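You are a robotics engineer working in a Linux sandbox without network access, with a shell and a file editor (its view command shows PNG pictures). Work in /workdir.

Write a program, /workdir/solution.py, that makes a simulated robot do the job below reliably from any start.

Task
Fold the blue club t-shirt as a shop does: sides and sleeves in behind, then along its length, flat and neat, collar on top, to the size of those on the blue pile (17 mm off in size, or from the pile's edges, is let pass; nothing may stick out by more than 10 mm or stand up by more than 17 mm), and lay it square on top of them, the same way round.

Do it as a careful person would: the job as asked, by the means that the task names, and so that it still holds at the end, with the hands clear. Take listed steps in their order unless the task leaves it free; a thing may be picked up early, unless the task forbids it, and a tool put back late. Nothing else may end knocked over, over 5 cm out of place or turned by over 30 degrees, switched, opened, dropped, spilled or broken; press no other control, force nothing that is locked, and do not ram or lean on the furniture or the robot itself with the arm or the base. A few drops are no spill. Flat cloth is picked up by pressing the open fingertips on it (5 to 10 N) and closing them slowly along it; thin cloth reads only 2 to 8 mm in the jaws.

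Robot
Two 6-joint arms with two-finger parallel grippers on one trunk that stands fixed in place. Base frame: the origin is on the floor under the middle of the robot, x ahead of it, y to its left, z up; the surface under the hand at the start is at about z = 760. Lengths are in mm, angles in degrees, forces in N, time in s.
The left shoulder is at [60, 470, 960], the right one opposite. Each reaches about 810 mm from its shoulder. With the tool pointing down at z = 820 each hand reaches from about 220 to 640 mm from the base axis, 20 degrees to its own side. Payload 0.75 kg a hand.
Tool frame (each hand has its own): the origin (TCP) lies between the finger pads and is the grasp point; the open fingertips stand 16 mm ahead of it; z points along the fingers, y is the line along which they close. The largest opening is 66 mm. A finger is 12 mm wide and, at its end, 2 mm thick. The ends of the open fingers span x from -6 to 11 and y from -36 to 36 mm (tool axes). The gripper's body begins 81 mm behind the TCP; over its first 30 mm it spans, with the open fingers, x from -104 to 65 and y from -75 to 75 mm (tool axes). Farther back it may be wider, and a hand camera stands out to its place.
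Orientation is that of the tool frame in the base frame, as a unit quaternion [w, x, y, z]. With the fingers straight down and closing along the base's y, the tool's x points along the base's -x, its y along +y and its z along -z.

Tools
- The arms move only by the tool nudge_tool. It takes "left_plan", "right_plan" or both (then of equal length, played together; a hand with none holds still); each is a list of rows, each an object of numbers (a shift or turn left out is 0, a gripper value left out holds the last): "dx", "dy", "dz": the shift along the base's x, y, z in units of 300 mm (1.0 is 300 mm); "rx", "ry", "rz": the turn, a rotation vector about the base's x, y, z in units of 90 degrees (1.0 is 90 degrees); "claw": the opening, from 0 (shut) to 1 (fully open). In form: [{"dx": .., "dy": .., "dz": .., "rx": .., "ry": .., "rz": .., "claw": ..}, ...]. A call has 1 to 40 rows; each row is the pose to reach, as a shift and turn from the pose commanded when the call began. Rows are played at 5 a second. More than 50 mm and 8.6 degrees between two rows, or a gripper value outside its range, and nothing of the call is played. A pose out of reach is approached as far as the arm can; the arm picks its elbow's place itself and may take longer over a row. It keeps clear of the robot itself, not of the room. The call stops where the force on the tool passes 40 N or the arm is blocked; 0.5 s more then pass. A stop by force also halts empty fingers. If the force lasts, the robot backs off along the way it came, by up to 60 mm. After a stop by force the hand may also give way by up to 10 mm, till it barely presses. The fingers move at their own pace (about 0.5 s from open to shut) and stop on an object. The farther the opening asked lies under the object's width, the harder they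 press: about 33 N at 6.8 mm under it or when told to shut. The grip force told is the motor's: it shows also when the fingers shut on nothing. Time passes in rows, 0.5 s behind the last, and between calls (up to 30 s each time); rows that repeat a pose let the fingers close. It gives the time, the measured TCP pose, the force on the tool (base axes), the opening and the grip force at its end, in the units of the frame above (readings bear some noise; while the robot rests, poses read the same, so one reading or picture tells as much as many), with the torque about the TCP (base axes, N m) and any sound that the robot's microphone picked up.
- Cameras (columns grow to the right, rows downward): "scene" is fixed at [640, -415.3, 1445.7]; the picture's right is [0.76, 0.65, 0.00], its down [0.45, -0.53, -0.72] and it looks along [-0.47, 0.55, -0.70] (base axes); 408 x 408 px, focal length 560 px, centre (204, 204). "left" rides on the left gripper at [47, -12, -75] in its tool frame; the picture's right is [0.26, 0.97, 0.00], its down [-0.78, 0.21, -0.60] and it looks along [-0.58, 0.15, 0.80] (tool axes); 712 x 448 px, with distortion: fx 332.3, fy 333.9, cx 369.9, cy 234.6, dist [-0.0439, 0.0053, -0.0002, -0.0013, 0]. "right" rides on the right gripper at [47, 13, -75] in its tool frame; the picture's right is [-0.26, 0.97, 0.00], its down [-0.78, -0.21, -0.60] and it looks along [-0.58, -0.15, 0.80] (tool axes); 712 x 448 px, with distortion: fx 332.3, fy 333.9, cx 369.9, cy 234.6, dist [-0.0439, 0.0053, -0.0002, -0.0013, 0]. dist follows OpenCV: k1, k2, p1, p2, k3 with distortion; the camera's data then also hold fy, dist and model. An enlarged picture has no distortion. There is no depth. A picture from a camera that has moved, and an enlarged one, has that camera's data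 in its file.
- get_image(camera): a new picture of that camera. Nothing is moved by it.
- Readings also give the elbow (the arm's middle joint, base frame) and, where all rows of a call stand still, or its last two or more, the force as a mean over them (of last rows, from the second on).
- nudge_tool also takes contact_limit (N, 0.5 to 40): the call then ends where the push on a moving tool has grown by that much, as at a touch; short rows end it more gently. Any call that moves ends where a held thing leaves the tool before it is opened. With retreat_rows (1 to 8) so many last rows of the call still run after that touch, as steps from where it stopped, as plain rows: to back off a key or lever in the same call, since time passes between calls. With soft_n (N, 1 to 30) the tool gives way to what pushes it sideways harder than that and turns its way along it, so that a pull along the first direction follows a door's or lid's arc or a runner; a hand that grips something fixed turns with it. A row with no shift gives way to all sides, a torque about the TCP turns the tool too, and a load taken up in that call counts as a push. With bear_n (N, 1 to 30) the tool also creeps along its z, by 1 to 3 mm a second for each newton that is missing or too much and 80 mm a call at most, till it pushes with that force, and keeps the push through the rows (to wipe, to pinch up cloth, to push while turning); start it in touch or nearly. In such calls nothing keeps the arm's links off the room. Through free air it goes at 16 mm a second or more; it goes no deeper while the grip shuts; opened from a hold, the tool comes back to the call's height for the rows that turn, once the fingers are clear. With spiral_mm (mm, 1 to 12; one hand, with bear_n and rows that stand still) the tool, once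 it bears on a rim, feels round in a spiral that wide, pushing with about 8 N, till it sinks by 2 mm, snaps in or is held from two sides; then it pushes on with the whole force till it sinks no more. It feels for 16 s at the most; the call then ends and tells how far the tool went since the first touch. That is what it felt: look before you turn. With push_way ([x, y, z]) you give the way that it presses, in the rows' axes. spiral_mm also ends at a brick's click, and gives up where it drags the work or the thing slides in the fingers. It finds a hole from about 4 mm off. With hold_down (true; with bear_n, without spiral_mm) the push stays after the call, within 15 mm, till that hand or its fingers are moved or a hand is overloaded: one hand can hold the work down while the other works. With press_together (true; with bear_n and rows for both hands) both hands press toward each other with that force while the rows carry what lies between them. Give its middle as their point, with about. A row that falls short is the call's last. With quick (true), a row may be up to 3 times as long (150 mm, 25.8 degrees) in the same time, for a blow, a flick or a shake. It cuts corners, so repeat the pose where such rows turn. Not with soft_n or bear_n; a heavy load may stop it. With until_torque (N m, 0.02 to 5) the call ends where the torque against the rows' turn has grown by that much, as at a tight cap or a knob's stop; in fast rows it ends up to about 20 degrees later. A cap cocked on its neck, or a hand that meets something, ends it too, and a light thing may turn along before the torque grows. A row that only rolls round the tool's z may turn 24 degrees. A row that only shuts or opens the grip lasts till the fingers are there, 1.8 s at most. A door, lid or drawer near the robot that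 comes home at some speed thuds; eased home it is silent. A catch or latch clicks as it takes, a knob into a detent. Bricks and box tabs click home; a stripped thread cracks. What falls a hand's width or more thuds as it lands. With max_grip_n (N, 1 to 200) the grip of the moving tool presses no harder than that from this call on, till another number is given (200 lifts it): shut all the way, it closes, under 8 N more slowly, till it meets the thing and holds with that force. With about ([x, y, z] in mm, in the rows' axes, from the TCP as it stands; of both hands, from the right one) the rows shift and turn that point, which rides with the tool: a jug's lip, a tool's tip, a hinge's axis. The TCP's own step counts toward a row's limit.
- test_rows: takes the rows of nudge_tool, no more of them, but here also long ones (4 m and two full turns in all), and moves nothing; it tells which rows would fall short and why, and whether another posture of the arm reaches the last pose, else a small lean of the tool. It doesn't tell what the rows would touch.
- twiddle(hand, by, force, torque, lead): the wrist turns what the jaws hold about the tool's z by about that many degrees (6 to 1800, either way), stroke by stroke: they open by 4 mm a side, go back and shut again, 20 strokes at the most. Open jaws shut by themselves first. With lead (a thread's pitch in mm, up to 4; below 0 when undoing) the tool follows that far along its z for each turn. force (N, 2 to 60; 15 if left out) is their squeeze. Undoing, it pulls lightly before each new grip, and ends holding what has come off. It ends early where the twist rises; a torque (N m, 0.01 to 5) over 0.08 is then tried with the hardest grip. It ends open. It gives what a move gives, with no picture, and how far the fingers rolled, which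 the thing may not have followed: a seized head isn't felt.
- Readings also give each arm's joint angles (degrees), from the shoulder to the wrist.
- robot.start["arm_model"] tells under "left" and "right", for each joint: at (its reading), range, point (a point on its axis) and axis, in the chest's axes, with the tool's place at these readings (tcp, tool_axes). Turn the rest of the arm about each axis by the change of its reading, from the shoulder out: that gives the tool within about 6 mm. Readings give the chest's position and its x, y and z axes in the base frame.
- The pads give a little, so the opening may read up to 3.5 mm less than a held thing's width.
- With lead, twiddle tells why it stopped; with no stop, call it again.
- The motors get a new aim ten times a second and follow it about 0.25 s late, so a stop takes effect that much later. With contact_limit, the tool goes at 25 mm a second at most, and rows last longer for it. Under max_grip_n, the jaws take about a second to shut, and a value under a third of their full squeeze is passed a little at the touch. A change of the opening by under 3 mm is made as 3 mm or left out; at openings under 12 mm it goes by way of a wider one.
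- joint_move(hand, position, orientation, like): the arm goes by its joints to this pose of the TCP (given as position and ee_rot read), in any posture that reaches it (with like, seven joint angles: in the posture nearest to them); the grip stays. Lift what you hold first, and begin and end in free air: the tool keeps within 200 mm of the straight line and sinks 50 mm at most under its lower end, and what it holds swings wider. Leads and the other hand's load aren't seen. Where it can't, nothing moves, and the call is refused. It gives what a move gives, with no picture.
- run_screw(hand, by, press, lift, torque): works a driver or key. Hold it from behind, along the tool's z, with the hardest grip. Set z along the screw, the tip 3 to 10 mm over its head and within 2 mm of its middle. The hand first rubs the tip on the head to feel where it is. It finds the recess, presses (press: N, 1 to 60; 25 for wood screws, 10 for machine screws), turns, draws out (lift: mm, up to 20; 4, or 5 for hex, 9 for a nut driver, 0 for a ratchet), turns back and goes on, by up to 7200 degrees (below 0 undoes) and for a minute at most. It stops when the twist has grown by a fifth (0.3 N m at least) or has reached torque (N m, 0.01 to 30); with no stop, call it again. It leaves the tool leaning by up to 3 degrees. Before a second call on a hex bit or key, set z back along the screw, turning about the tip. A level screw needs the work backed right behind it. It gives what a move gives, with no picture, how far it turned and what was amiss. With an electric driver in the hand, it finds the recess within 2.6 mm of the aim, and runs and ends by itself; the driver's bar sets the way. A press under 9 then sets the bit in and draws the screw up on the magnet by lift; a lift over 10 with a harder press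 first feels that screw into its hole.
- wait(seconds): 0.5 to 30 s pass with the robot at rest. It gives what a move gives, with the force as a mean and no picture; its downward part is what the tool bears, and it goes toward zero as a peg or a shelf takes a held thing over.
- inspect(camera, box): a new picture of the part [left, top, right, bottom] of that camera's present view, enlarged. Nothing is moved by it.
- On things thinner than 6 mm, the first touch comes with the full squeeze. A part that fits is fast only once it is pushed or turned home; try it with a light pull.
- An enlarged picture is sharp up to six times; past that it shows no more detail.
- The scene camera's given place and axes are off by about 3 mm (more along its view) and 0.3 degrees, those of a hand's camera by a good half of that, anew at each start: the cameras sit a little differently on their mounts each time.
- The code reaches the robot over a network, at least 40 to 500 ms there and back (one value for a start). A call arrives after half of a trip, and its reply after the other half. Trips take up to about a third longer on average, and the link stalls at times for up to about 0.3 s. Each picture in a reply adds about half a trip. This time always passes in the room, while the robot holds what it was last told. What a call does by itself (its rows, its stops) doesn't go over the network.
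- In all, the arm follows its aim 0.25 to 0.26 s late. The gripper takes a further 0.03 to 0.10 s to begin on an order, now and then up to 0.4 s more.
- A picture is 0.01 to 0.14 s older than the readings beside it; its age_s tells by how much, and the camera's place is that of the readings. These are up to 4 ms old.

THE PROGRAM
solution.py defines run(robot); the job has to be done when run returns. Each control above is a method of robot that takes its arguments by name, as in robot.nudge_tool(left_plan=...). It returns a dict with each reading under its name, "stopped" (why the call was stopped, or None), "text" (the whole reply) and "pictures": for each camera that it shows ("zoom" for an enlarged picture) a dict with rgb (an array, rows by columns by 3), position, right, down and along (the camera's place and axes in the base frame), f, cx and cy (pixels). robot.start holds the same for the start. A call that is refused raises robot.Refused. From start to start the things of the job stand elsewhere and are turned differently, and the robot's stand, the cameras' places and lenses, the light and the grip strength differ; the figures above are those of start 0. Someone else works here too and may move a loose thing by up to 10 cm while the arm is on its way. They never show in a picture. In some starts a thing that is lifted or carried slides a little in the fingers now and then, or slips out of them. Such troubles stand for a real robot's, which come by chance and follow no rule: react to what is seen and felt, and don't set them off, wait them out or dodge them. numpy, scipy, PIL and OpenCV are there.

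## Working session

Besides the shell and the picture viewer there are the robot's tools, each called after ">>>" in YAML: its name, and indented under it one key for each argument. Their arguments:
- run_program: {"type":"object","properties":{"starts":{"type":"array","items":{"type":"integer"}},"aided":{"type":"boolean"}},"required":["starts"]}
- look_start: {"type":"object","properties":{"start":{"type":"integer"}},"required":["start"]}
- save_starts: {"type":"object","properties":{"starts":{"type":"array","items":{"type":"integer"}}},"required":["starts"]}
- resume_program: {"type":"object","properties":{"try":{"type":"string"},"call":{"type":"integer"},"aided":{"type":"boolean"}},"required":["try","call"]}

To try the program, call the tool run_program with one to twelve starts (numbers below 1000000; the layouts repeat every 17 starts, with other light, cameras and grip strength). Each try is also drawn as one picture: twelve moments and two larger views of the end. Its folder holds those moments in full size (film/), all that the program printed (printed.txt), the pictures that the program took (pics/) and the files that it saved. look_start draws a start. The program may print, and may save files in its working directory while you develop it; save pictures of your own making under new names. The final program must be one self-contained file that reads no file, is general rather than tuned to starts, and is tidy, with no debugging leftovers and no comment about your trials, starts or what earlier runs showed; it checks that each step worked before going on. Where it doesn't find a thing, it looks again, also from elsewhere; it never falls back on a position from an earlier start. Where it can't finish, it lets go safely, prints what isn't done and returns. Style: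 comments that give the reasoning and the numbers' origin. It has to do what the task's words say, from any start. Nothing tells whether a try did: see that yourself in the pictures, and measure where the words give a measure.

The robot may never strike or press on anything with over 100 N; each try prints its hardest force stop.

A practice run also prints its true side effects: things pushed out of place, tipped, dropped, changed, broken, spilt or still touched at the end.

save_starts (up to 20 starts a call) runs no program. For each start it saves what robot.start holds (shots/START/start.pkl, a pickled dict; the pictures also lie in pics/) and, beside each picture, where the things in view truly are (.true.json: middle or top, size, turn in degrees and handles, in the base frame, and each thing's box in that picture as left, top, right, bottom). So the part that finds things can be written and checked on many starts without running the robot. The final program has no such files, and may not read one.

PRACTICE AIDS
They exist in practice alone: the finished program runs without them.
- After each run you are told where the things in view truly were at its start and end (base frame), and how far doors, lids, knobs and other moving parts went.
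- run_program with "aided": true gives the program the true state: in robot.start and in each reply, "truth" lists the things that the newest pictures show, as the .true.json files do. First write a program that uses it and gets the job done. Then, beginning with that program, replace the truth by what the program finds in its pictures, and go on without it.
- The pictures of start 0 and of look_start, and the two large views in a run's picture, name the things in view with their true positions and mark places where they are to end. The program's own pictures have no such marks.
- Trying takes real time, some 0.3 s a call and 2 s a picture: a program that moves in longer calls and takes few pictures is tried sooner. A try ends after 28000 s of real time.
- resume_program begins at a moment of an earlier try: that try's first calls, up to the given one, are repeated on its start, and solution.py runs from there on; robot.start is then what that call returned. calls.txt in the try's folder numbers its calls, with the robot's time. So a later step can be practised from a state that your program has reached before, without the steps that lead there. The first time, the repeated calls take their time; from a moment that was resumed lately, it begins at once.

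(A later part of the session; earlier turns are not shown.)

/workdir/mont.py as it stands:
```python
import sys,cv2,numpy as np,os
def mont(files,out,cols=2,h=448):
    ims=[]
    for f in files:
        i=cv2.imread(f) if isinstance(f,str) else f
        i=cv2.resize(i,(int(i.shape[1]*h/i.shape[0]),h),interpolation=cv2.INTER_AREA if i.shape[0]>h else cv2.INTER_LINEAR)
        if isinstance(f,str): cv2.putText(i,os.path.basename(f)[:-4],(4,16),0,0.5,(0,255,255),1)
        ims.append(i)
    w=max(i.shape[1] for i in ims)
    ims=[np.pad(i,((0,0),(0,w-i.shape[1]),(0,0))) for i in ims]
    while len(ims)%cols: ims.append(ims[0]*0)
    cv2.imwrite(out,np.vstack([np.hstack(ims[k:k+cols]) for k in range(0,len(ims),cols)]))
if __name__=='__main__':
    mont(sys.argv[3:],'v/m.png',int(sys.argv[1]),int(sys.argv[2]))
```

```bash
cd /workdir && cat src/g_pile.py src/h_stack.py
```

```text
# ---------------------------------------------------------------- the pile

SHARPEST = 0.24   # degrees a millimetre: two fingertips steer the pile round a radius of 240 mm


def pushed(poses, face, length, turn):
    """Where piles (rows of x, y, angle) get by an arc; `face` is the push's way from the collar's, in degrees."""
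    way = np.radians(poses[..., 2] + face + turn / 2)
    return poses + np.stack(np.broadcast_arrays(length * np.cos(way), length * np.sin(way), turn), -1)


def points_of(poses, points):
    """Points of the pile for each of many poses: an array of poses by points by x and y."""
    cos, sin = (f(np.radians(poses[:, 2:])) for f in (np.cos, np.sin))
    d, n = np.asarray(points, float).T
    return np.stack([poses[:, :1] + d * cos - n * sin, poses[:, 1:2] + d * sin + n * cos], -1)


def push_spot(poses, face, gap):
    """Where the fingertips stand to push these piles, so far off their side."""
    way = np.radians(poses[..., 2] + face)
    half = np.where(face % 180, PILE_WIDTH, PILE_LENGTH) / 2 + 8   # the lower shirt stands out a little
    return poses[..., :2] - np.stack([np.cos(way), np.sin(way)], -1) * np.expand_dims(half + gap, -1)


def least_lean(outward, loaded):
    """The fingertips lead a push. Where it goes toward the shoulder (`outward` is the cosine) they may trail,
    which gives more reach, unless the hand would then meet the shirt on the pile."""
    return 10.0 if loaded else np.minimum(30.0 * outward, 10.0)


def pose_of(frame):
    return np.r_[frame.origin, wrap(frame.angle)]


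class Mover(Folder):
    """Slides the pile to where both hands reach it, and back."""

    home = None   # the pile's x, y and angle before the first push

    def overreach(self, poses, face, loaded):
        """By how much these pushes are out of reach of level fingertips; tilted, one would push the upper shirt alone."""
        left, way = self.rig.arms["left"], np.radians(poses[:, 2] + face)
        arm, way = push_spot(poses, face, 0) - left.shoulder[:2], np.c_[np.cos(way), np.sin(way)]
        along = np.sum(arm * way, 1)
        leans = np.radians(least_lean(along / np.linalg.norm(arm, axis=1), loaded)), np.radians(45)
        back = np.clip(along, *((left.hand + TIP[2]) * np.sin(lean) for lean in leans))
        return np.maximum(np.linalg.norm(arm - way * back[:, None], axis=1) - (left.upper + left.fore - 14), 0)

    def push(self, face, length, turn):
        """Push the pile along an arc with both open fingertips, low on one of its sides."""
        rig, start, left = self.rig, pose_of(self.pile), self.rig.arms["left"]

        def place(share, gap):
            pile = pushed(start, face, length * share, turn * share)
            return push_spot(pile, face, gap), pile[2] + face

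        # Pushing toward its own shoulder the hand goes backward, as the wrist can't roll that far.
        turns = [wrap(way - bearing(spot - left.shoulder[:2])) for spot, way in (place(share, 0) for share in (0, 0.5, 1))]
        backward = np.abs(turns).max() > 125
        # The tips must meet the lower shirt, or the upper one slides on it. Pushing outward, the soft arm sags.
        lowest = max(3.0, 5 + 5 * heading(turns[1])[0])

        def behind(share, gap, height):
            spot, way = place(share, gap)
            leans = np.array(sorted(np.arange(least_lean(heading(turns[1])[0], self.loaded), 46, 2.0), key=lambda lean: abs(lean - 20)))
            axes = tool_axes(way + 180 * backward, -leans if backward else leans)
            return {"left": Pose(at(spot, height), axes[np.argmax(np.minimum(left.spare(at(spot, height), axes), 0))], JAWS)}

        def low():
            """The height for the hand's present tilt, after a look at the cover."""
            located = rig.look("left").located
            print('DBG low', located, rig.pose("left").tip, round(lowest, 1), round(33 * rig.pose("left").axes[2, 1], 1))  #D
            return lowest + JAWS / 2 * abs(rig.pose("left").axes[2, 1])

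        done = 0.0
        self.set_pile(None)   # it is no obstacle now
        with suppress(Trouble):   # if the push is stopped, the next look at the pile tells how far it has got
            rig.go(behind(0, 35, 120), behind(0, 35, 55))
            low()
            rig.go(behind(0, 35, 24), step=12)
            height = low()
            rig.settle({"left": behind(0, 28, height + 1)["left"].tip}, 2, 1)
            for part in np.array_split(np.linspace(0, 1, 2 + int(length / 20)), 1 + int(length / 80)):
                rig.go(*(behind(share, 0, height) for share in part), step=8, fine=True)
                height, done = low(), part[-1]
        end = pushed(start, face, length * done, turn * done)
        print('DBG pushed', face, length, turn, end, 'done', done)  #D
        self.set_pile(Frame(end[:2], end[2]))
        back = np.r_[-heading(end[2] + face), 0.0]
        rig.go(*({"left": rig.pose("left").shifted(back * away + UP * up)} for away, up in ((22, 8), (35, 120))))
        self.see_pile()

    def next_push(self, miss, right_bound, faces):
        """The first of the one or two pushes that leave the least `miss` (mm, for rows of poses). The pile is
        kept on the table, left of `right_bound`, and no farther out than it stood, where other things lie."""
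        box = mirrored([(-111, 92), (111, 92)])
        farthest = points_of(self.home[None], box)[..., 0].max() + 10

        def trespass(poses):
            x, y = points_of(poses, box).T
            return 5 * np.max([self.edge + 8 - x.min(0), x.max(0) - farthest, right_bound - y.min(0), 0 * x[0]], 0)

        legs = np.array([(face, length, length * SHARPEST * steer) for face in faces
                         for length in np.arange(0, 310, 10.0) for steer in np.linspace(-1, 1, 9 if length else 1)])
        sides, moved = legs[:, 0], legs[:, 1] > 0

        def outcomes(pose):
            """Where each leg takes the pile from this pose, and what it costs."""
            ends = pushed(pose, *legs.T)
            far = np.maximum(*(self.overreach(poses, sides, self.loaded) for poses in (np.broadcast_to(pose, ends.shape), ends)))
            return ends, 0.02 * legs[:, 1] + 0.05 * np.abs(legs[:, 2]) + moved * (9 + np.maximum(far - 10, 0)) + trespass(ends)

        first, costs = outcomes(pose_of(self.pile))
        for i in np.flatnonzero(moved):
            ends, more = outcomes(first[i])
            costs[i] += np.min(more + miss(ends))
        return legs[moved][np.argmin(costs[moved])]

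    def fetch_pile(self):
        """Bring the pile within the right hand's reach, about square to the robot and clear of the shirt."""
        shoulder, shirt = self.rig.arms["right"].shoulder[:2], self.sight.points[:, 1].max()

        def miss(poses, slack=0.0):
            far = 0.8 * (np.linalg.norm(points_of(poses, [(112, -80)])[:, 0] - shoulder, axis=1) - 740)
            near = 255 - points_of(poses, mirrored([(-140, 78)]))[..., 0].min(1)
            askew = 3 * (np.abs(wrap(poses[:, 2] - 2)) - 3)
            stranded = 0.9 * self.overreach(poses, 90, True)   # the left hand has to get behind it again
            return np.maximum(np.array([far, near, askew, stranded]) - slack, 0).sum(0)

        self.see_pile()
        if self.home is None:
            self.home = pose_of(self.pile)
        for pushes in range(6):
            if miss(pose_of(self.pile)[None], 26.0)[0] <= 0:
                return
            if pushes < 5:
                self.push(*self.next_push(miss, shirt + 30, SIDES))
        raise Trouble("the pile could not be brought within reach")

    def bring_home(self):
        """Slide the pile back to where it stood; it is not pushed at its collar, where the shirt would ruck up."""
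        def miss(poses):
            return np.linalg.norm(poses[:, :2] - self.home[:2], axis=1) + 1.2 * np.abs(wrap(poses[:, 2] - self.home[2]))

        for pushes in range(7):
            if self.home is None or miss(pose_of(self.pile)[None])[0] <= 26 + 2 * pushes:
                return
            if pushes < 6:
                try:
                    self.push(*self.next_push(miss, -100.0, (0, 90, 270)))
                except Trouble:
                    self.park()
                    self.see_pile()
        raise Trouble("the pile could not be slid back")

# ---------------------------------------------------------------- onto the pile

# The pile's shirts reach so far from their middle toward the collar, the left, the fold and the right (mm).
PILE_REACH = np.array([114.0, 94.0, 114.0, 94.0])
SHIRT_THICKNESS = PILE_TOP / 2
# A picture that shows none of what is sought may also end in an empty array or a fit that fails.
MISHAPS = (Trouble, ValueError, IndexError, cv2.error)


class Stacker(Mover):
    """Lays the folded shirt on the pile, and checks it there."""

    def stack(self):
        """Hang the packet by the corners of its fold and lay it on the pile, toward the robot, with the collar trailing."""
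        packets = []

        def choose():
            frame, length = self.packet(slack=10.0)
            packets.append((frame, length))
            ns = self.sides(frame, (25, 35, 45)).mean(0) + (18, -18)
            ds = [np.median(self.end(frame, 0, -1, n * np.linspace(0.55, 1, 7))) + 17 for n in ns]
            print('DBG spots', ns, np.array(ds))  #D
            return self.stances({hand: (frame((d, n)), frame.angle + 90) for hand, d, n in zip(HANDS, ds, ns)},
                                wrap(self.pile.angle + 180 - frame.angle) + 35, 90)

        def carry(*places, **options):
            self.rig.go(*(hold.cupped(frame, d, n, *rest) for frame, d, *rest in places), linked=True, **options)
            self.check_hold(HANDS)

        self.packet()
        self.fetch_pile()
        self.survey(8.0)
        snapshot(self, 'ready')  #D
        self.take(choose, both(46.0), 1.0, 1.0)
        lying, length = packets[-1]
        hold = Hold(self, lying)
        # The pinch that lies farther in has less cloth below it: that hand stays lower, and nearer the collar.
        n, ahead, free = hold.n + (-2, 2), hold.d - hold.d.mean(), length - 8
        print('DBG flip hold', hold.d, hold.n, 'length', length)  #D
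        # The frame of the landing: from the fingertips' last place, away from the collar.
        laid = Frame(self.pile((28 - length / 2, 0)), self.pile.angle + 180)
        middle = Frame((lying((0.3 * free, 0)) + laid((-free, 0))) / 2, lying.angle + wrap(laid.angle - lying.angle) / 2)
        high = PILE_TOP + free + 20 - ahead
        carry((lying, hold.d, 45), (lying, 0.17 * free + 0.7 * ahead, 0.6 * free - 0.7 * ahead), (lying, 0.28 * free, 0.9 * free - ahead),
              (lying, 0.3 * free, high), (middle, 0, high, 1, 20), (laid, 5 - free, high - 4, 1, 20), step=22, stay=2)
        dbg_hang(self, 'hang')  #D
        way = [(laid, (free + 10) * (on - 1) - ahead * on, PILE_TOP + (free - ahead) * up + 14, cup, tilt)
               for on, up, cup, tilt in ((0.15, 0.89, 1, 20), (0.38, 0.72, 1, 20), (0.62, 0.48, 1, 20), (0.85, 0.2, 0.5, 20), (1.0, 0.0, 0.2, 20))]
        carry(*way, step=18)
        self.rig.settle({hand: pose.tip for hand, pose in hold.cupped(*way[-1][:2], n, *way[-1][2:]).items()}, 2.5, 1)
        print('DBG landed', {h: (self.pile.local(self.rig.pose(h).tip), self.rig.pose(h).tip[2] - 802, self.rig.pose(h).axes[:, 2], round(self.rig.pose(h).facing())) for h in HANDS})  #D
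        dbg_hang(self, 'landed', at(self.pile((-60, 0)), 60), 150)  #D
        self.loaded = True
        self.rig.grip(both(16.0))
        self.rig.go(*({hand: self.rig.pose(hand).shifted(np.r_[laid.axes[0] * out, up], 30.0) for hand in HANDS}
                      for out, up in ((10, 14), (24, 30), (35, 90))), step=14, fine=True)

    def examine(self):
        """The shirt on the pile, seen twice from above and from both sides."""
        rig, pile, left = self.rig, self.pile, self.rig.arms["left"]
        park, views = outlook(OVER_PILE)["right"], []
        for turn in (-125, 0):
            rig.go({"left": left.gaze(at(pile.origin, PILE_TOP + 25), turn, -26, 400), "right": park})
            views += self.look(["left"])
        low = at((self.edge + 130, min(pile.origin[1] - 300, -60)), 40)
        low = Pose(low, tool_axes(bearing(pile.origin - low[:2]), 38), JAWS)
        rig.go({"left": Pose(at(pile((0, 270)), 230), tool_axes(pile.angle - 100, 15), JAWS), "right": low.shifted(UP * 150, JAWS)})
        views += self.look(HANDS)
        rig.go({"right": low})
        views += self.look(["right"])
        rig.go({"right": low.shifted(UP * 150, JAWS)}, {"right": park})
        exam_report(self, views)  #D
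        return Stacked(views, pile)

    def nudge(self, way, along, start, end):
        """Push the shirt on the pile in by one edge, from `start` to `end`; `way` points out of that edge."""
        rig, pile, out = self.rig, self.pile, heading(way)
        straight = bearing(pile(out * end) - rig.arms["left"].shoulder[:2])
        facing = straight + wrap(2 * (pile.angle + way - straight)) / 2

        def beside(far, above=0.0):
            return {"left": Pose(at(pile(out * (far + 7) + across(out) * along), PILE_TOP + 4 + above), tool_axes(facing), 56.0)}

        end -= 15   # the cloth gives by that much before it slides
        rig.go(beside(start + 18, 85))
        rig.look("left")
        rig.go(beside(start + 16))
        rig.settle({"left": beside(start + 10)["left"].tip}, 1.5, 1)
        rig.go(beside(end), step=8, fine=True)
        rig.settle({"left": beside(end)["left"].tip}, 1.5, 1)
        print('DBG nudged', way, along, start, end, pile.local(rig.pose("left").tip), rig.pose("left").tip[2] - 760)  #D
        rig.go(beside(end + 14, 4), beside(start + 10, 85), fine=True)

    def square_up(self):
        """Check the shirt on the pile against the task's measures; where it lies off the middle, push it there."""
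        # The pictures are good to some millimetres, which are kept in hand till time gets short.
        margin = 4.0 if self.rig.clock < 0.6 * LAST_ROUND else 0.0
        for nudges in range(3):
            seen = self.examine()
            if seen.askew is None or abs(seen.askew) > 20:
                raise Trouble("the shirt's print does not lie as the pile's does")
            if seen.height > SHIRT_THICKNESS + 25 - margin:
                raise Trouble("the shirt stands up by %.0f mm" % (seen.height - SHIRT_THICKNESS))
            over = seen.reach - PILE_REACH
            # How far each side is to go in. The collar can't be pushed: it would ruck up.
            shifts = np.maximum((over - np.roll(over, 2)) / 2, over - 6) * (0, 1, 1, 1)
            side = np.argmax(shifts)
            if nudges == 2 or shifts[side] < 5:
                break
            way = SIDES[side]
            self.nudge(way, np.clip(seen.farthest(way), -55, 55) * (way != 180), seen.reach[side], seen.reach[side] - shifts[side])
        sizes = over[:2] + over[2:]
        if max(sizes.max(), over.max() + 1) > 19 - margin or min(sizes.min(), over.min()) < 1.5 * margin - 16:
            raise Trouble("the shirt's edges are off the pile's by %s mm" % over)
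        if seen.tags.max() > 12 - margin or abs(seen.askew) > 12 - margin:
            raise Trouble("the shirt does not lie neat and square")

    def recover(self):
        """After a mishap: let go, take the hands away, and see where things are."""
        self.put_down()
        self.park()
        if not self.loaded:
            with suppress(Trouble):
                self.see_pile()
        self.survey()
        snapshot(self, 'trouble', state=False)  #D

    def work(self):
        """Do the steps in turn. Each begins by checking that the shirt lies as it needs it, so a step that has
        failed is tried once more; after that the shirt is spread again."""
        steps = (self.open_up, self.fold_near, self.fold_far, self.fold_hem, self.stack, self.square_up)
        step, failed, upset = 0, None, False
        step = getattr(self, 'first', 0)  #D
        while step < len(steps):
            try:
                if upset:
                    self.recover()
                upset = False
                steps[step]()
                step += 1
            except MISHAPS as mishap:
                print("%s: %s" % (steps[step].__name__.replace("_", " "), mishap))
                dbg_trouble(mishap)  #D
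                upset = True
                if step >= 2 and failed != step:
                    failed = step
                elif self.late():
                    raise
                else:
                    step, failed = int(step >= 2), None


def run(robot):
    job = Stacker(robot)
    try:
        job.look_round()
        job.work()
    except MISHAPS as mishap:
        print("Not done: the shirt does not lie folded on the pile as asked (%s)." % mishap)
        job.put_down()
    try:
        job.bring_home()
    except MISHAPS as mishap:
        print("Not done: the pile is not back in its place (%s)." % mishap)
    with suppress(Trouble):
        job.park()
```

```bash
cd /workdir && cat exp.py exp_land.py src/dbg.py; cat st.sh; cat xlib.py | head -80
```

```text
LAST_ROUND=560
_late=Stacker.square_up
def square_up(self):
    global LAST_ROUND
    LAST_ROUND=5000
    try: _late(self)
    finally: LAST_ROUND=560
Stacker.square_up=square_up
_run=run
def run(robot):
    _LOG['model']={k:robot.start[k] for k in ('arm_model','chest position')}
    home=Stacker.bring_home
    def bh(self): home(self); self.look(['left']); shirt_report(self,'home')
    Stacker.bring_home=bh
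    _run(Spy(robot))
def lift(self):
    packets = []
    def choose():
        frame, length = self.packet(slack=10.0)
        packets.append((frame, length))
        ns = self.sides(frame, (25, 35, 45)).mean(0) + (18, -18)
        ds = [np.median(self.end(frame, 0, -1, n * np.linspace(0.55, 1, 7))) + V.get('inset',17) for n in ns]
        return self.stances({hand: (frame((d, n)) + V.get('comp',0) * unit(self.rig.arms[hand].shoulder[:2] - frame((d, n))), frame.angle + 90) for hand, d, n in zip(HANDS, ds, ns)},
                            wrap(self.pile.angle + 180 - frame.angle) + 35, 90)
    self.take(choose, both(V.get('bite',46.0)), 1.0, V.get('depth',1.0))
    lying, length = packets[-1]
    hold = Hold(self, lying)
    n, ahead, free = hold.n + (-2, 2), hold.d - hold.d.mean(), length - 8
    print('DBG flip hold', hold.d, hold.n, 'length', length)
    laid = Frame(self.pile((28 - length / 2, 0)), self.pile.angle + 180)
    middle = Frame((lying((0.3 * free, 0)) + laid((-free, 0))) / 2, lying.angle + wrap(laid.angle - lying.angle) / 2)
    high = PILE_TOP + free + 20 - ahead
    self.rig.go(*(hold.cupped(frame, d, n, *rest) for frame, d, *rest in ((lying, hold.d, 45), (lying, 0.17 * free + 0.7 * ahead, 0.6 * free - 0.7 * ahead), (lying, 0.28 * free, 0.9 * free - ahead),
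          (lying, 0.3 * free, high), (middle, 0, high, 1, 20), (laid, -225, high - 4, 1, 20))), linked=True, step=22, stay=2)
    h=dict(hold.__dict__); h.pop('bench'); h.pop('rig')
    snapshot(self,'hung'); pickle.dump((h,length),open('hold.pkl','wb'))
    return hold,length
def land(self,hold,length):
    n, ahead = hold.n + (-2, 2), hold.d - hold.d.mean()
    laid = Frame(self.pile((V.get('at',28) - length / 2, 0)), self.pile.angle + 180)
    def places(path): return [(laid, d - ahead * np.clip(1 + d / 200, 0, 1), PILE_TOP + h - ahead * np.clip(h / 200, 0, 1), cup, tilt) for d,h,cup,tilt in path]
    for k,path in enumerate(V['paths']):
        way=places(path)
        self.rig.go(*(hold.cupped(frame, d, n, *rest) for frame, d, *rest in way), linked=True, step=V.get('step',18))
    print('DBG landed', {h: (self.pile.local(self.rig.pose(h).tip), self.rig.pose(h).tip[2] - 802, self.rig.pose(h).axes[:, 2], round(self.rig.pose(h).facing())) for h in HANDS})
    self.loaded = True
    self.rig.grip(both(V.get('open',16.0)))
    self.rig.go(*({hand: self.rig.pose(hand).shifted(np.r_[laid.axes[0] * out, up], 30.0) for hand in HANDS}
                  for out, up in V.get('away',((10, 14), (24, 30), (35, 90)))), step=14, fine=True)
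def run(robot):
    print('VARIANT',V)
    b=new_bench(robot,V['state'],Stacker)
    if 'hung' in V['state']:
        h,length=pickle.load(open(os.path.dirname(V['state'])+'/hold.pkl','rb')); hold=Hold.__new__(Hold); hold.__dict__.update(h); hold.bench,hold.rig=b,b.rig
    else: hold,length=lift(b)
    land(b,hold,length)
    b.examine()

import pickle, time, os
np.set_printoptions(precision=1, suppress=True, linewidth=160)
_LOG = dict(n=0, t0=time.time(), truth=None, clock=0)
class Spy:
    def __init__(s, robot):
        s._r = robot; s.start = robot.start; s.Refused = robot.Refused; s.calls = 0
        _LOG['truth'] = robot.start.get('truth')
    def __getattr__(s, name):
        fn = getattr(s._r, name)
        def call(**kw):
            t = time.time(); r = fn(**kw); s.calls += 1; _LOG['calls'] = _LOG.get('calls', 0) + 1
            if r.get('truth'): _LOG['truth'] = r['truth'] + [t for t in _LOG['truth'] or [] if t['name'] not in [u['name'] for u in r['truth']]]
            if 'left_position' in r:
                _LOG['clock'] = r['clock']
                hs = [h for h in HANDS if h + '_plan' in kw] or HANDS
                extra = [l for l in r['text'].split('\n') if not l.startswith(('left_', 'right_', 'chest', 'clock', 'left joints', 'right joints'))]
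                opts = {k: v for k, v in kw.items() if not k.endswith('_plan')}
                print(f"   #{_LOG['calls']} t={r['clock']} real={time.time()-t:.0f} n={len(kw.get(hs[0]+'_plan', []))} {opts or ''}",
                      *[f"{h[0]}:{r[h+'_position']} w={r[h+'_grip_width']} F={r[h+'_ft_force']}" for h in hs], ' | '.join(extra)[:260], *([r[h+'_joint angles'] for h in hs] if 'out of reach' in r['text'] else []))
            return r
        return call
def shirt_truth():
    for t in _LOG['truth'] or []:
        if t['name'].startswith('blue'): return t
def save_state(name, obj):
    pickle.dump((obj, _LOG.get('calls', 0)), open(name + '.pkl', 'wb'))
def save_top(name, views, marks=(), height=0.0):
    im, _ = top_view(views, height)
    im = np.ascontiguousarray(im[..., ::-1])
    for k, p in enumerate(marks):
        c = tuple(np.int32(np.round(to_cells(p))))
        cv2.circle(im, c, 3, [(0,255,0),(0,255,255),(255,0,255),(255,255,0),(255,255,255)][k % 5], -1)
    im = np.ascontiguousarray(im[::-1, ::-1])
    for y in range(-700, 700, 100): cv2.putText(im, str(y), (int(999 - (y + 810) / CELL) - 12, 515), 0, 0.35, (255, 255, 255), 1)
    for x in range(200, 900, 100): cv2.putText(im, str(x), (200, int(519 - (x - 150) / CELL) + 4), 0, 0.35, (255, 255, 255), 1)
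    cv2.imwrite(name + '.png', im[40:, 195:930])

def dump_rig(rig, name='state', **extra):
    d = dict(sum=rig.map.sum, weight=rig.map.weight, model=_LOG['model'], calls=_LOG.get('calls', 0), extra=extra,
             arms={h: dict(a.__dict__, aim=a.aim.__dict__) for h, a in rig.arms.items()})
    pickle.dump(d, open(name + '.pkl', 'wb')); print('state', name, 'after call', d['calls'])
def new_rig(robot, path=None):
    robot = Spy(robot)
    if path is None:
        _LOG['model'] = {k: robot.start[k] for k in ('arm_model', 'chest position')}
        return Rig(robot)
    d = pickle.load(open(path, 'rb'))
    _LOG['model'] = d['model']; _LOG['calls'] = d['calls']
    st = dict(robot.start)
    if 'left_position' not in st: st = dict(robot.wait(seconds=0.5))
    st.update(d['model']); robot.start = st
    rig = Rig(robot)
    rig.map = TableMap.__new__(TableMap); rig.map.sum, rig.map.weight = d['sum'], d['weight']
    for h, a in d['arms'].items():
        if isinstance(a, dict): rig.arms[h].__dict__.update(a); rig.arms[h].aim = Pose(**a['aim'])
        else: rig.arms[h].sightings, rig.arms[h].moves, rig.arms[h].aim = a[0], a[1], Pose(*a[2])
    rig.extra = d['extra']
    return rig
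def dump_views(name, views, **extra):
    pickle.dump(([v.__dict__ for v in views], _LOG['truth'], extra), open(name + '.views', 'wb'))
def start_no():
    import re
    m = re.search(r'start(\d+)', os.getcwd()); return int(m.group(1)) if m else -1
import builtins
_F = open('log.txt', 'a', buffering=1) if os.path.basename(os.getcwd()) != 'workdir' else None
def print(*a, **k): builtins.print(*a, **k, file=_F)
#!/bin/bash
cd /workdir; date; for d in $(ls -d runs/$1_start* | sort -V); do echo "${d#runs/}: $(grep -h '^[a-z0-9_]* truth\|^TROUBLE\|^EXAM\|^Not done\|^home corners' $d/log.txt | grep -v onpile | sed 's/ truth.*//; s/ corners.*//; s/^EXAM //; s/ reach.*//; s/^TROUBLE t=[0-9]* Trouble//; s/^0*//' | cut -c1-90 | tr '\n' ' ')"; echo; done
def pile_truth():
    T=sorted([t for t in _LOG['truth'] or [] if t['name'].startswith('folded')],key=lambda t:-t['centre'][2])
    return [(np.array(t['centre'][:2]),t['yaw']+90,t['tilt'],t['centre'][2]) for t in T]
def snapshot(b,name,marks=(),lines=(),state=True):
    """top picture + views + resumable state"""
    s=b.sight; t=shirt_truth(); name='%04d_%s'%(_LOG['clock'],name)
    tm=(t['own_corners']+[t['neck']]) if t else []
    if t: print(name,'truth',np.array(tm).tolist(),'top',t['top_z'],'open',t['lies_open'])
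    im,_=top_view(s.views,6); im=np.ascontiguousarray(im[...,::-1])
    for c in cv2.findContours(s.cloth.astype(np.uint8),cv2.RETR_EXTERNAL,cv2.CHAIN_APPROX_SIMPLE)[0]: cv2.polylines(im,[c],True,(0,255,255),1)
    for l in lines: cv2.polylines(im,[np.int32(np.round(to_cells(np.array(l))))],True,(255,0,255),1)
    for k,p in enumerate(tm): cv2.circle(im,tuple(np.int32(np.round(to_cells(np.array(p))))),3,[(0,255,0),(0,255,255),(255,0,255),(255,255,0),(255,255,255)][k%5],-1)
    for p in marks: cv2.drawMarker(im,tuple(np.int32(np.round(to_cells(np.array(p))))),(0,0,255),cv2.MARKER_CROSS,9,2)
    r0=int((b.edge-70-150)/CELL); im=np.ascontiguousarray(im[r0:r0+400,110:760][::-1,::-1])
    cv2.putText(im,f"{start_no()} {name} e={b.edge:.0f} t={_LOG['clock']:.0f}",(4,392),0,0.6,(0,255,255),1)
    cv2.imwrite(name+'.png',im)
    dump_views(name,s.views,edge=b.edge,pile=(b.pile.origin,b.pile.angle))
    if state:
        rig=b.rig
        d=dict(sum=rig.map.sum,weight=rig.map.weight,model=_LOG['model'],calls=_LOG.get('calls',0),edge=b.edge,more=dict(loaded=b.loaded,home=b.home,spreads=b.spreads),pile=(b.pile.origin,b.pile.angle),views=[v.__dict__ for v in s.views],truth=_LOG['truth'],
               arms={h:dict(a.__dict__,aim=a.aim.__dict__,pile=None) for h,a in rig.arms.items()})
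        pickle.dump(d,open(name+'.pkl','wb')); print('state',name,'after call',d['calls'])
def new_bench(robot,path=None,cls=None):
    robot=Spy(robot); cls=cls or Bench
    if path is None:
        _LOG['model']={k:robot.start[k] for k in ('arm_model','chest position')}
        b=cls(robot); b.look_round(); return b
    d=pickle.load(open(path,'rb')); _LOG['model']=d['model']; _LOG['calls']=d['calls']; _LOG['truth']=d['truth']
    st=dict(robot.start)
    if 'left_position' not in st: st=dict(robot.wait(seconds=0.5))
    st.update(d['model']); robot.start=st
    b=cls.__new__(cls); b.rig=rig=Rig(robot); b.edge=d['edge']; b.loaded=False; b.__dict__.update(d.get('more',{})); _LOG['clock']=rig.clock=st['clock']
    rig.map=TableMap.__new__(TableMap); rig.map.sum,rig.map.weight=d['sum'],d['weight']
    for h,a in d['arms'].items(): rig.arms[h].__dict__.update(a); rig.arms[h].aim=Pose(**a['aim'])
    b.set_pile(Frame(*d['pile'])); V=[]
    for x in d['views']: v=View.__new__(View); v.__dict__.update(x); V.append(v)
    b.sight=Sight(V,b.pile)
    return b
def zoom(b,name,p,half=230):
    v=View(b.rig.robot.start['pictures']['scene'],'scene') if 'scene' in b.rig.robot.start.get('pictures',{}) else View(b.rig.robot.get_image(camera='scene')['pictures']['scene'],'scene')
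    c=v.project(np.array(p,float)); r=half*560/norm(np.array(p)-v.place)
    c=np.clip(c,r,408-r) if r<204 else np.array([204,204]); r=min(r,204)
    im=b.rig.robot.inspect(camera='scene',box=[int(c[0]-r),int(c[1]-r),int(c[0]+r),int(c[1]+r)])['pictures']['zoom']['rgb']
    im=np.ascontiguousarray(np.asarray(im)[...,::-1]); cv2.putText(im,f"{start_no()} {name}",(4,im.shape[0]-8),0,0.8,(0,255,255),2); cv2.imwrite('z_'+name+'.png',im)
def dbg_hang(b,name,p=None,half=170):
    if p is None: p=np.mean([b.rig.pose(h).tip for h in HANDS],0); p[2]=(p[2]+TABLE_Z+20)/2
    name='%04d_%s'%(_LOG['clock'],name); zoom(b,name,p,half)
    t=shirt_truth()
    if t: print(name,'own',np.array(t['own_corners']+[t['neck']]).astype(int).tolist(),'top',t['top_z'],'w',[b.rig.arms[h].opening for h in HANDS])
def dbg_trouble(e):
    print('TROUBLE t=%d'%_LOG['clock'],repr(e))
    if not isinstance(e,Trouble):
        import traceback; print(traceback.format_exc())
def shirt_report(b,name):
    t=shirt_truth()
    if not t: return
    F=Frame(*pile_truth()[0][:2])
    print(name,'pile',pile_truth(),'seen',pose_of(b.pile),'home',b.home); print(name,'corners',F.local(np.array(t['corners'])).round().tolist(),'own',F.local(np.array(t['own_corners'])).round().tolist(),'neck',F.local(np.array(t['neck'])),'top',t['top_z']-802)
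def exam_report(b,V):
    name='%04d_exam'%_LOG['clock']; dump_views(name,V,edge=b.edge,pile=(b.pile.origin,b.pile.angle)); F=b.pile; top=-1
    try:
        S=Stacked(V,F); top=S.height
        print('EXAM',name,'reach',S.reach,'tags',S.tags,'h',S.height,'cork',S.cork,'askew',S.askew and round(S.askew,1),'far',[round(S.farthest(w)) for w in SIDES],'located',[int(v.located) for v in V])
    except Trouble as e: print('EXAM',name,e)
    t=shirt_truth(); shirt_report(b,name)
    if t: F=Frame(*pile_truth()[0][:2]); top=t['top_z']-802
    im,_=top_view(V[:2],62); im=np.ascontiguousarray(im[...,::-1])
    M=np.float32([to_cells(F((150,150))),to_cells(F((150,-150))),to_cells(F((-150,150)))])
    im=cv2.warpAffine(im,cv2.getAffineTransform(M,np.float32([(0,0),(450,0),(0,450)])),(450,450),flags=cv2.INTER_CUBIC)
    cv2.rectangle(im,(int(1.5*(150-94.5)),int(1.5*(150-114.5))),(int(1.5*(150+94.5)),int(1.5*(150+114.5))),(0,255,255),1)
    cv2.putText(im,f"{start_no()} {name} top={top:.0f}",(4,442),0,0.6,(0,255,255),2)
    c=at(b.pile.origin,55); R=[]
    for v in (V[2],V[4]):
        a=unit(c-v.place); r=unit(np.cross(a,UP)); dn=np.cross(a,r); X,Y=np.meshgrid(np.linspace(-170,170,450),np.linspace(-85,85,225))
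        R.append(cv2.remap(v.rgb,np.float32(v.project(c+X[...,None]*r+Y[...,None]*dn)),None,cv2.INTER_CUBIC)[...,::-1])
    cv2.imwrite(name+'.png',np.hstack([im,np.vstack(R)]))
    if len(V)==5 and b.rig.map is not None: snapshot(b,'onpile')
```

```bash
cd /workdir && ./st.sh 050; cat res.sh; cat seq.py | head -30
```

```text
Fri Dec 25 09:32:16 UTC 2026
050_start34: 61_line 96_line 136_open 178_line 208_open 251_line 285_line 319_open 365_line 399_open 444_turn 495_turn 526_strip 565_packet 612_ready 680_exam the shirt does not cover the pile ('the shirt does not cover the pile') 700_trouble 731_exam the shirt does not cover the pile ('the shirt does not cover the pile') Not done: the shirt does not lie folded on the pile as asked (the shirt does not cover the home 

050_start36: 50_line 81_line 113_open 186_open 287_turn 329_turn 405_turn 434_strip 468_packet 538_ready 594_exam ('the shirt stands up by 31 mm') 611_trouble 638_exam ('the shirt stands up by 31 mm') Not done: the shirt does not lie folded on the pile as asked (the shirt stands up by 31 mm home 

050_start37: 54_line 85_line 124_open 157_open 200_turn 243_turn 289_turn 321_strip 355_packet 403_ready 462_exam ('the shirt stands up by 29 mm') 479_trouble 504_exam ('the shirt stands up by 29 mm') 521_trouble 582_off 631_line 658_line 691_open ('the shirt has not come to lie flat') Not done: the shirt does not lie folded on the pile as asked (the shirt has not come to li home 

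050_start39: 50_line 81_line 113_open 166_open 212_turn 244_strip 280_packet 352_ready ('the cloth is out of 373_trouble 386_ready ('the cloth is out of 406_trouble 444_line 487_open 519_line 554_line 586_open ('the shirt has not come to lie flat') Not done: the shirt does not lie folded on the pile as asked (the shirt has not come to li home 

050_start41: 54_line 85_line 117_open 163_turn 195_strip 228_packet ("the folded shirt is not of the pile's size") 249_trouble ("the folded shirt is not of the pile's size") 270_trouble 304_line 331_open 368_line 398_line 434_open 474_line 506_open 544_turn 594_turn 622_strip 658_packet 699_ready 759_exam 795_exam ('the shirt stands up by 25 mm') 812_trouble 837_exam ('the shirt stands up by 25 mm') Not done: the shirt does not lie folded on the pile as asked (the shirt stands up by 25 mm home 

050_start42: 54_line 85_line 117_open 155_line 204_open 242_line 272_line 303_open 340_line 375_open 418_line 448_line 478_open 513_line 539_open 580_line 610_open ('the shirt has not come to lie flat') Not done: the shirt does not lie folded on the pile as asked (the shirt has not come to li home 

050_start44: 55_line 87_line 119_open 165_turn 209_turn 255_turn 287_strip 320_packet ("the folded shirt is not of the pile's size") 341_trouble ("the folded shirt is not of the pile's size") 362_trouble 401_line 431_open 470_line 501_line 539_open 575_line 602_open ('the shirt has not come to lie flat') Not done: the shirt does not lie folded on the pile as asked (the shirt has not come to li home 

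050_start46: 49_line 79_line 112_open 157_turn 189_strip 224_packet 286_ready 340_exam ('the shirt stands up by 27 mm') 357_trouble 381_exam ('the shirt stands up by 27 mm') 397_trouble 455_off 497_line 527_line 565_open ('the shirt has not come to lie flat') Not done: the shirt does not lie folded on the pile as asked (the shirt has not come to li home 

050_start47: 55_line 85_line 121_open 157_open 196_line 230_open 274_turn 331_turn ('the cloth is out of 355_trouble ('the cloth is out of 379_trouble 417_line 452_line 488_open 529_line 559_open 598_open ('the shirt has not come to lie flat') Not done: the shirt does not lie folded on the pile as asked (the shirt has not come to li home 

050_start48: 48_line 78_line 111_open 160_turn 195_line 227_open 272_turn 316_turn 361_turn ('the cloth is out of 382_trouble ('the cloth is out of 402_trouble 435_line 471_open 517_turn 544_strip 577_packet 639_ready 698_exam 734_exam 771_exam home 

050_start49: 51_line 83_line 116_open 163_turn 203_line 231_open 276_turn 316_line 342_line 376_open 420_turn 460_turn 507_turn 539_strip 575_packet 645_ready 707_exam ('the shirt stands up by 27 mm') 725_trouble 753_exam ('the shirt stands up by 27 mm') Not done: the shirt does not lie folded on the pile as asked (the shirt stands up by 27 mm home 

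050_start50: 47_line 76_line 112_open 161_turn ('the cloth is out of 183_trouble ('the cloth is out of 203_trouble 247_turn 320_turn 355_strip 387_packet 447_ready 498_exam ('the shirt stands up by 31 mm') 513_trouble 537_exam ('the shirt stands up by 31 mm') 552_trouble 585_off 629_line 654_line 690_open ('the shirt has not come to lie flat') Not done: the shirt does not lie folded on the pile as asked (the shirt has not come to li home 

#!/bin/bash
# ./res.sh RUN...: results of experiment runs
cd /workdir; F=""; for r in "$@"; do for d in runs/${r}_*; do echo "== $d"; grep -E "^EXAM|_exam corners|TROUBLE|DBG landed|DBG close" $d/log.txt | sed -E 's/np.float64\(([0-9]+)\.[0-9]+\)/\1/g; s/array//g; s/located.*//' | cut -c1-230; tail -n 3 $d/printed.txt; F="$F $(ls $d/*_exam.png | head -1)"; done; done; python3 mont.py 2 450 $F; date
import sys,glob,os,cv2,numpy as np,re
run=sys.argv[1]; ks=sys.argv[4:]; h=int(sys.argv[2]); cols=int(sys.argv[3]); rows=[]
for k in ks:
    fs=sorted(f for f in glob.glob(f'runs/{run}_start{k}/[0-9]*.png') if re.search('_(line|open|turn|strip|packet|trouble|off)',f))
    ims=[]
    for f in fs:
        i=cv2.imread(f)[40:,90:620]; i=cv2.resize(i,(int(i.shape[1]*h/i.shape[0]),h),interpolation=cv2.INTER_AREA)
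        cv2.putText(i,f'{k} '+os.path.basename(f)[:-4],(3,13),0,0.5,(0,255,255),2); ims.append(i)
    for j in range(0,len(ims),cols): rows.append(np.hstack(ims[j:j+cols]))
w=max(r.shape[1] for r in rows)
cv2.imwrite('v/m.png',np.vstack([np.pad(r,((0,0),(0,w-r.shape[1]),(0,0))) for r in rows]))
```

```bash
cd /workdir && python3 seq.py 050 190 7 42 34 49 && cp v/m.png v/a.png && python3 seq.py 050 190 7 47 48 36 37 && cp v/m.png v/b.png
```

```text
(no output)
```

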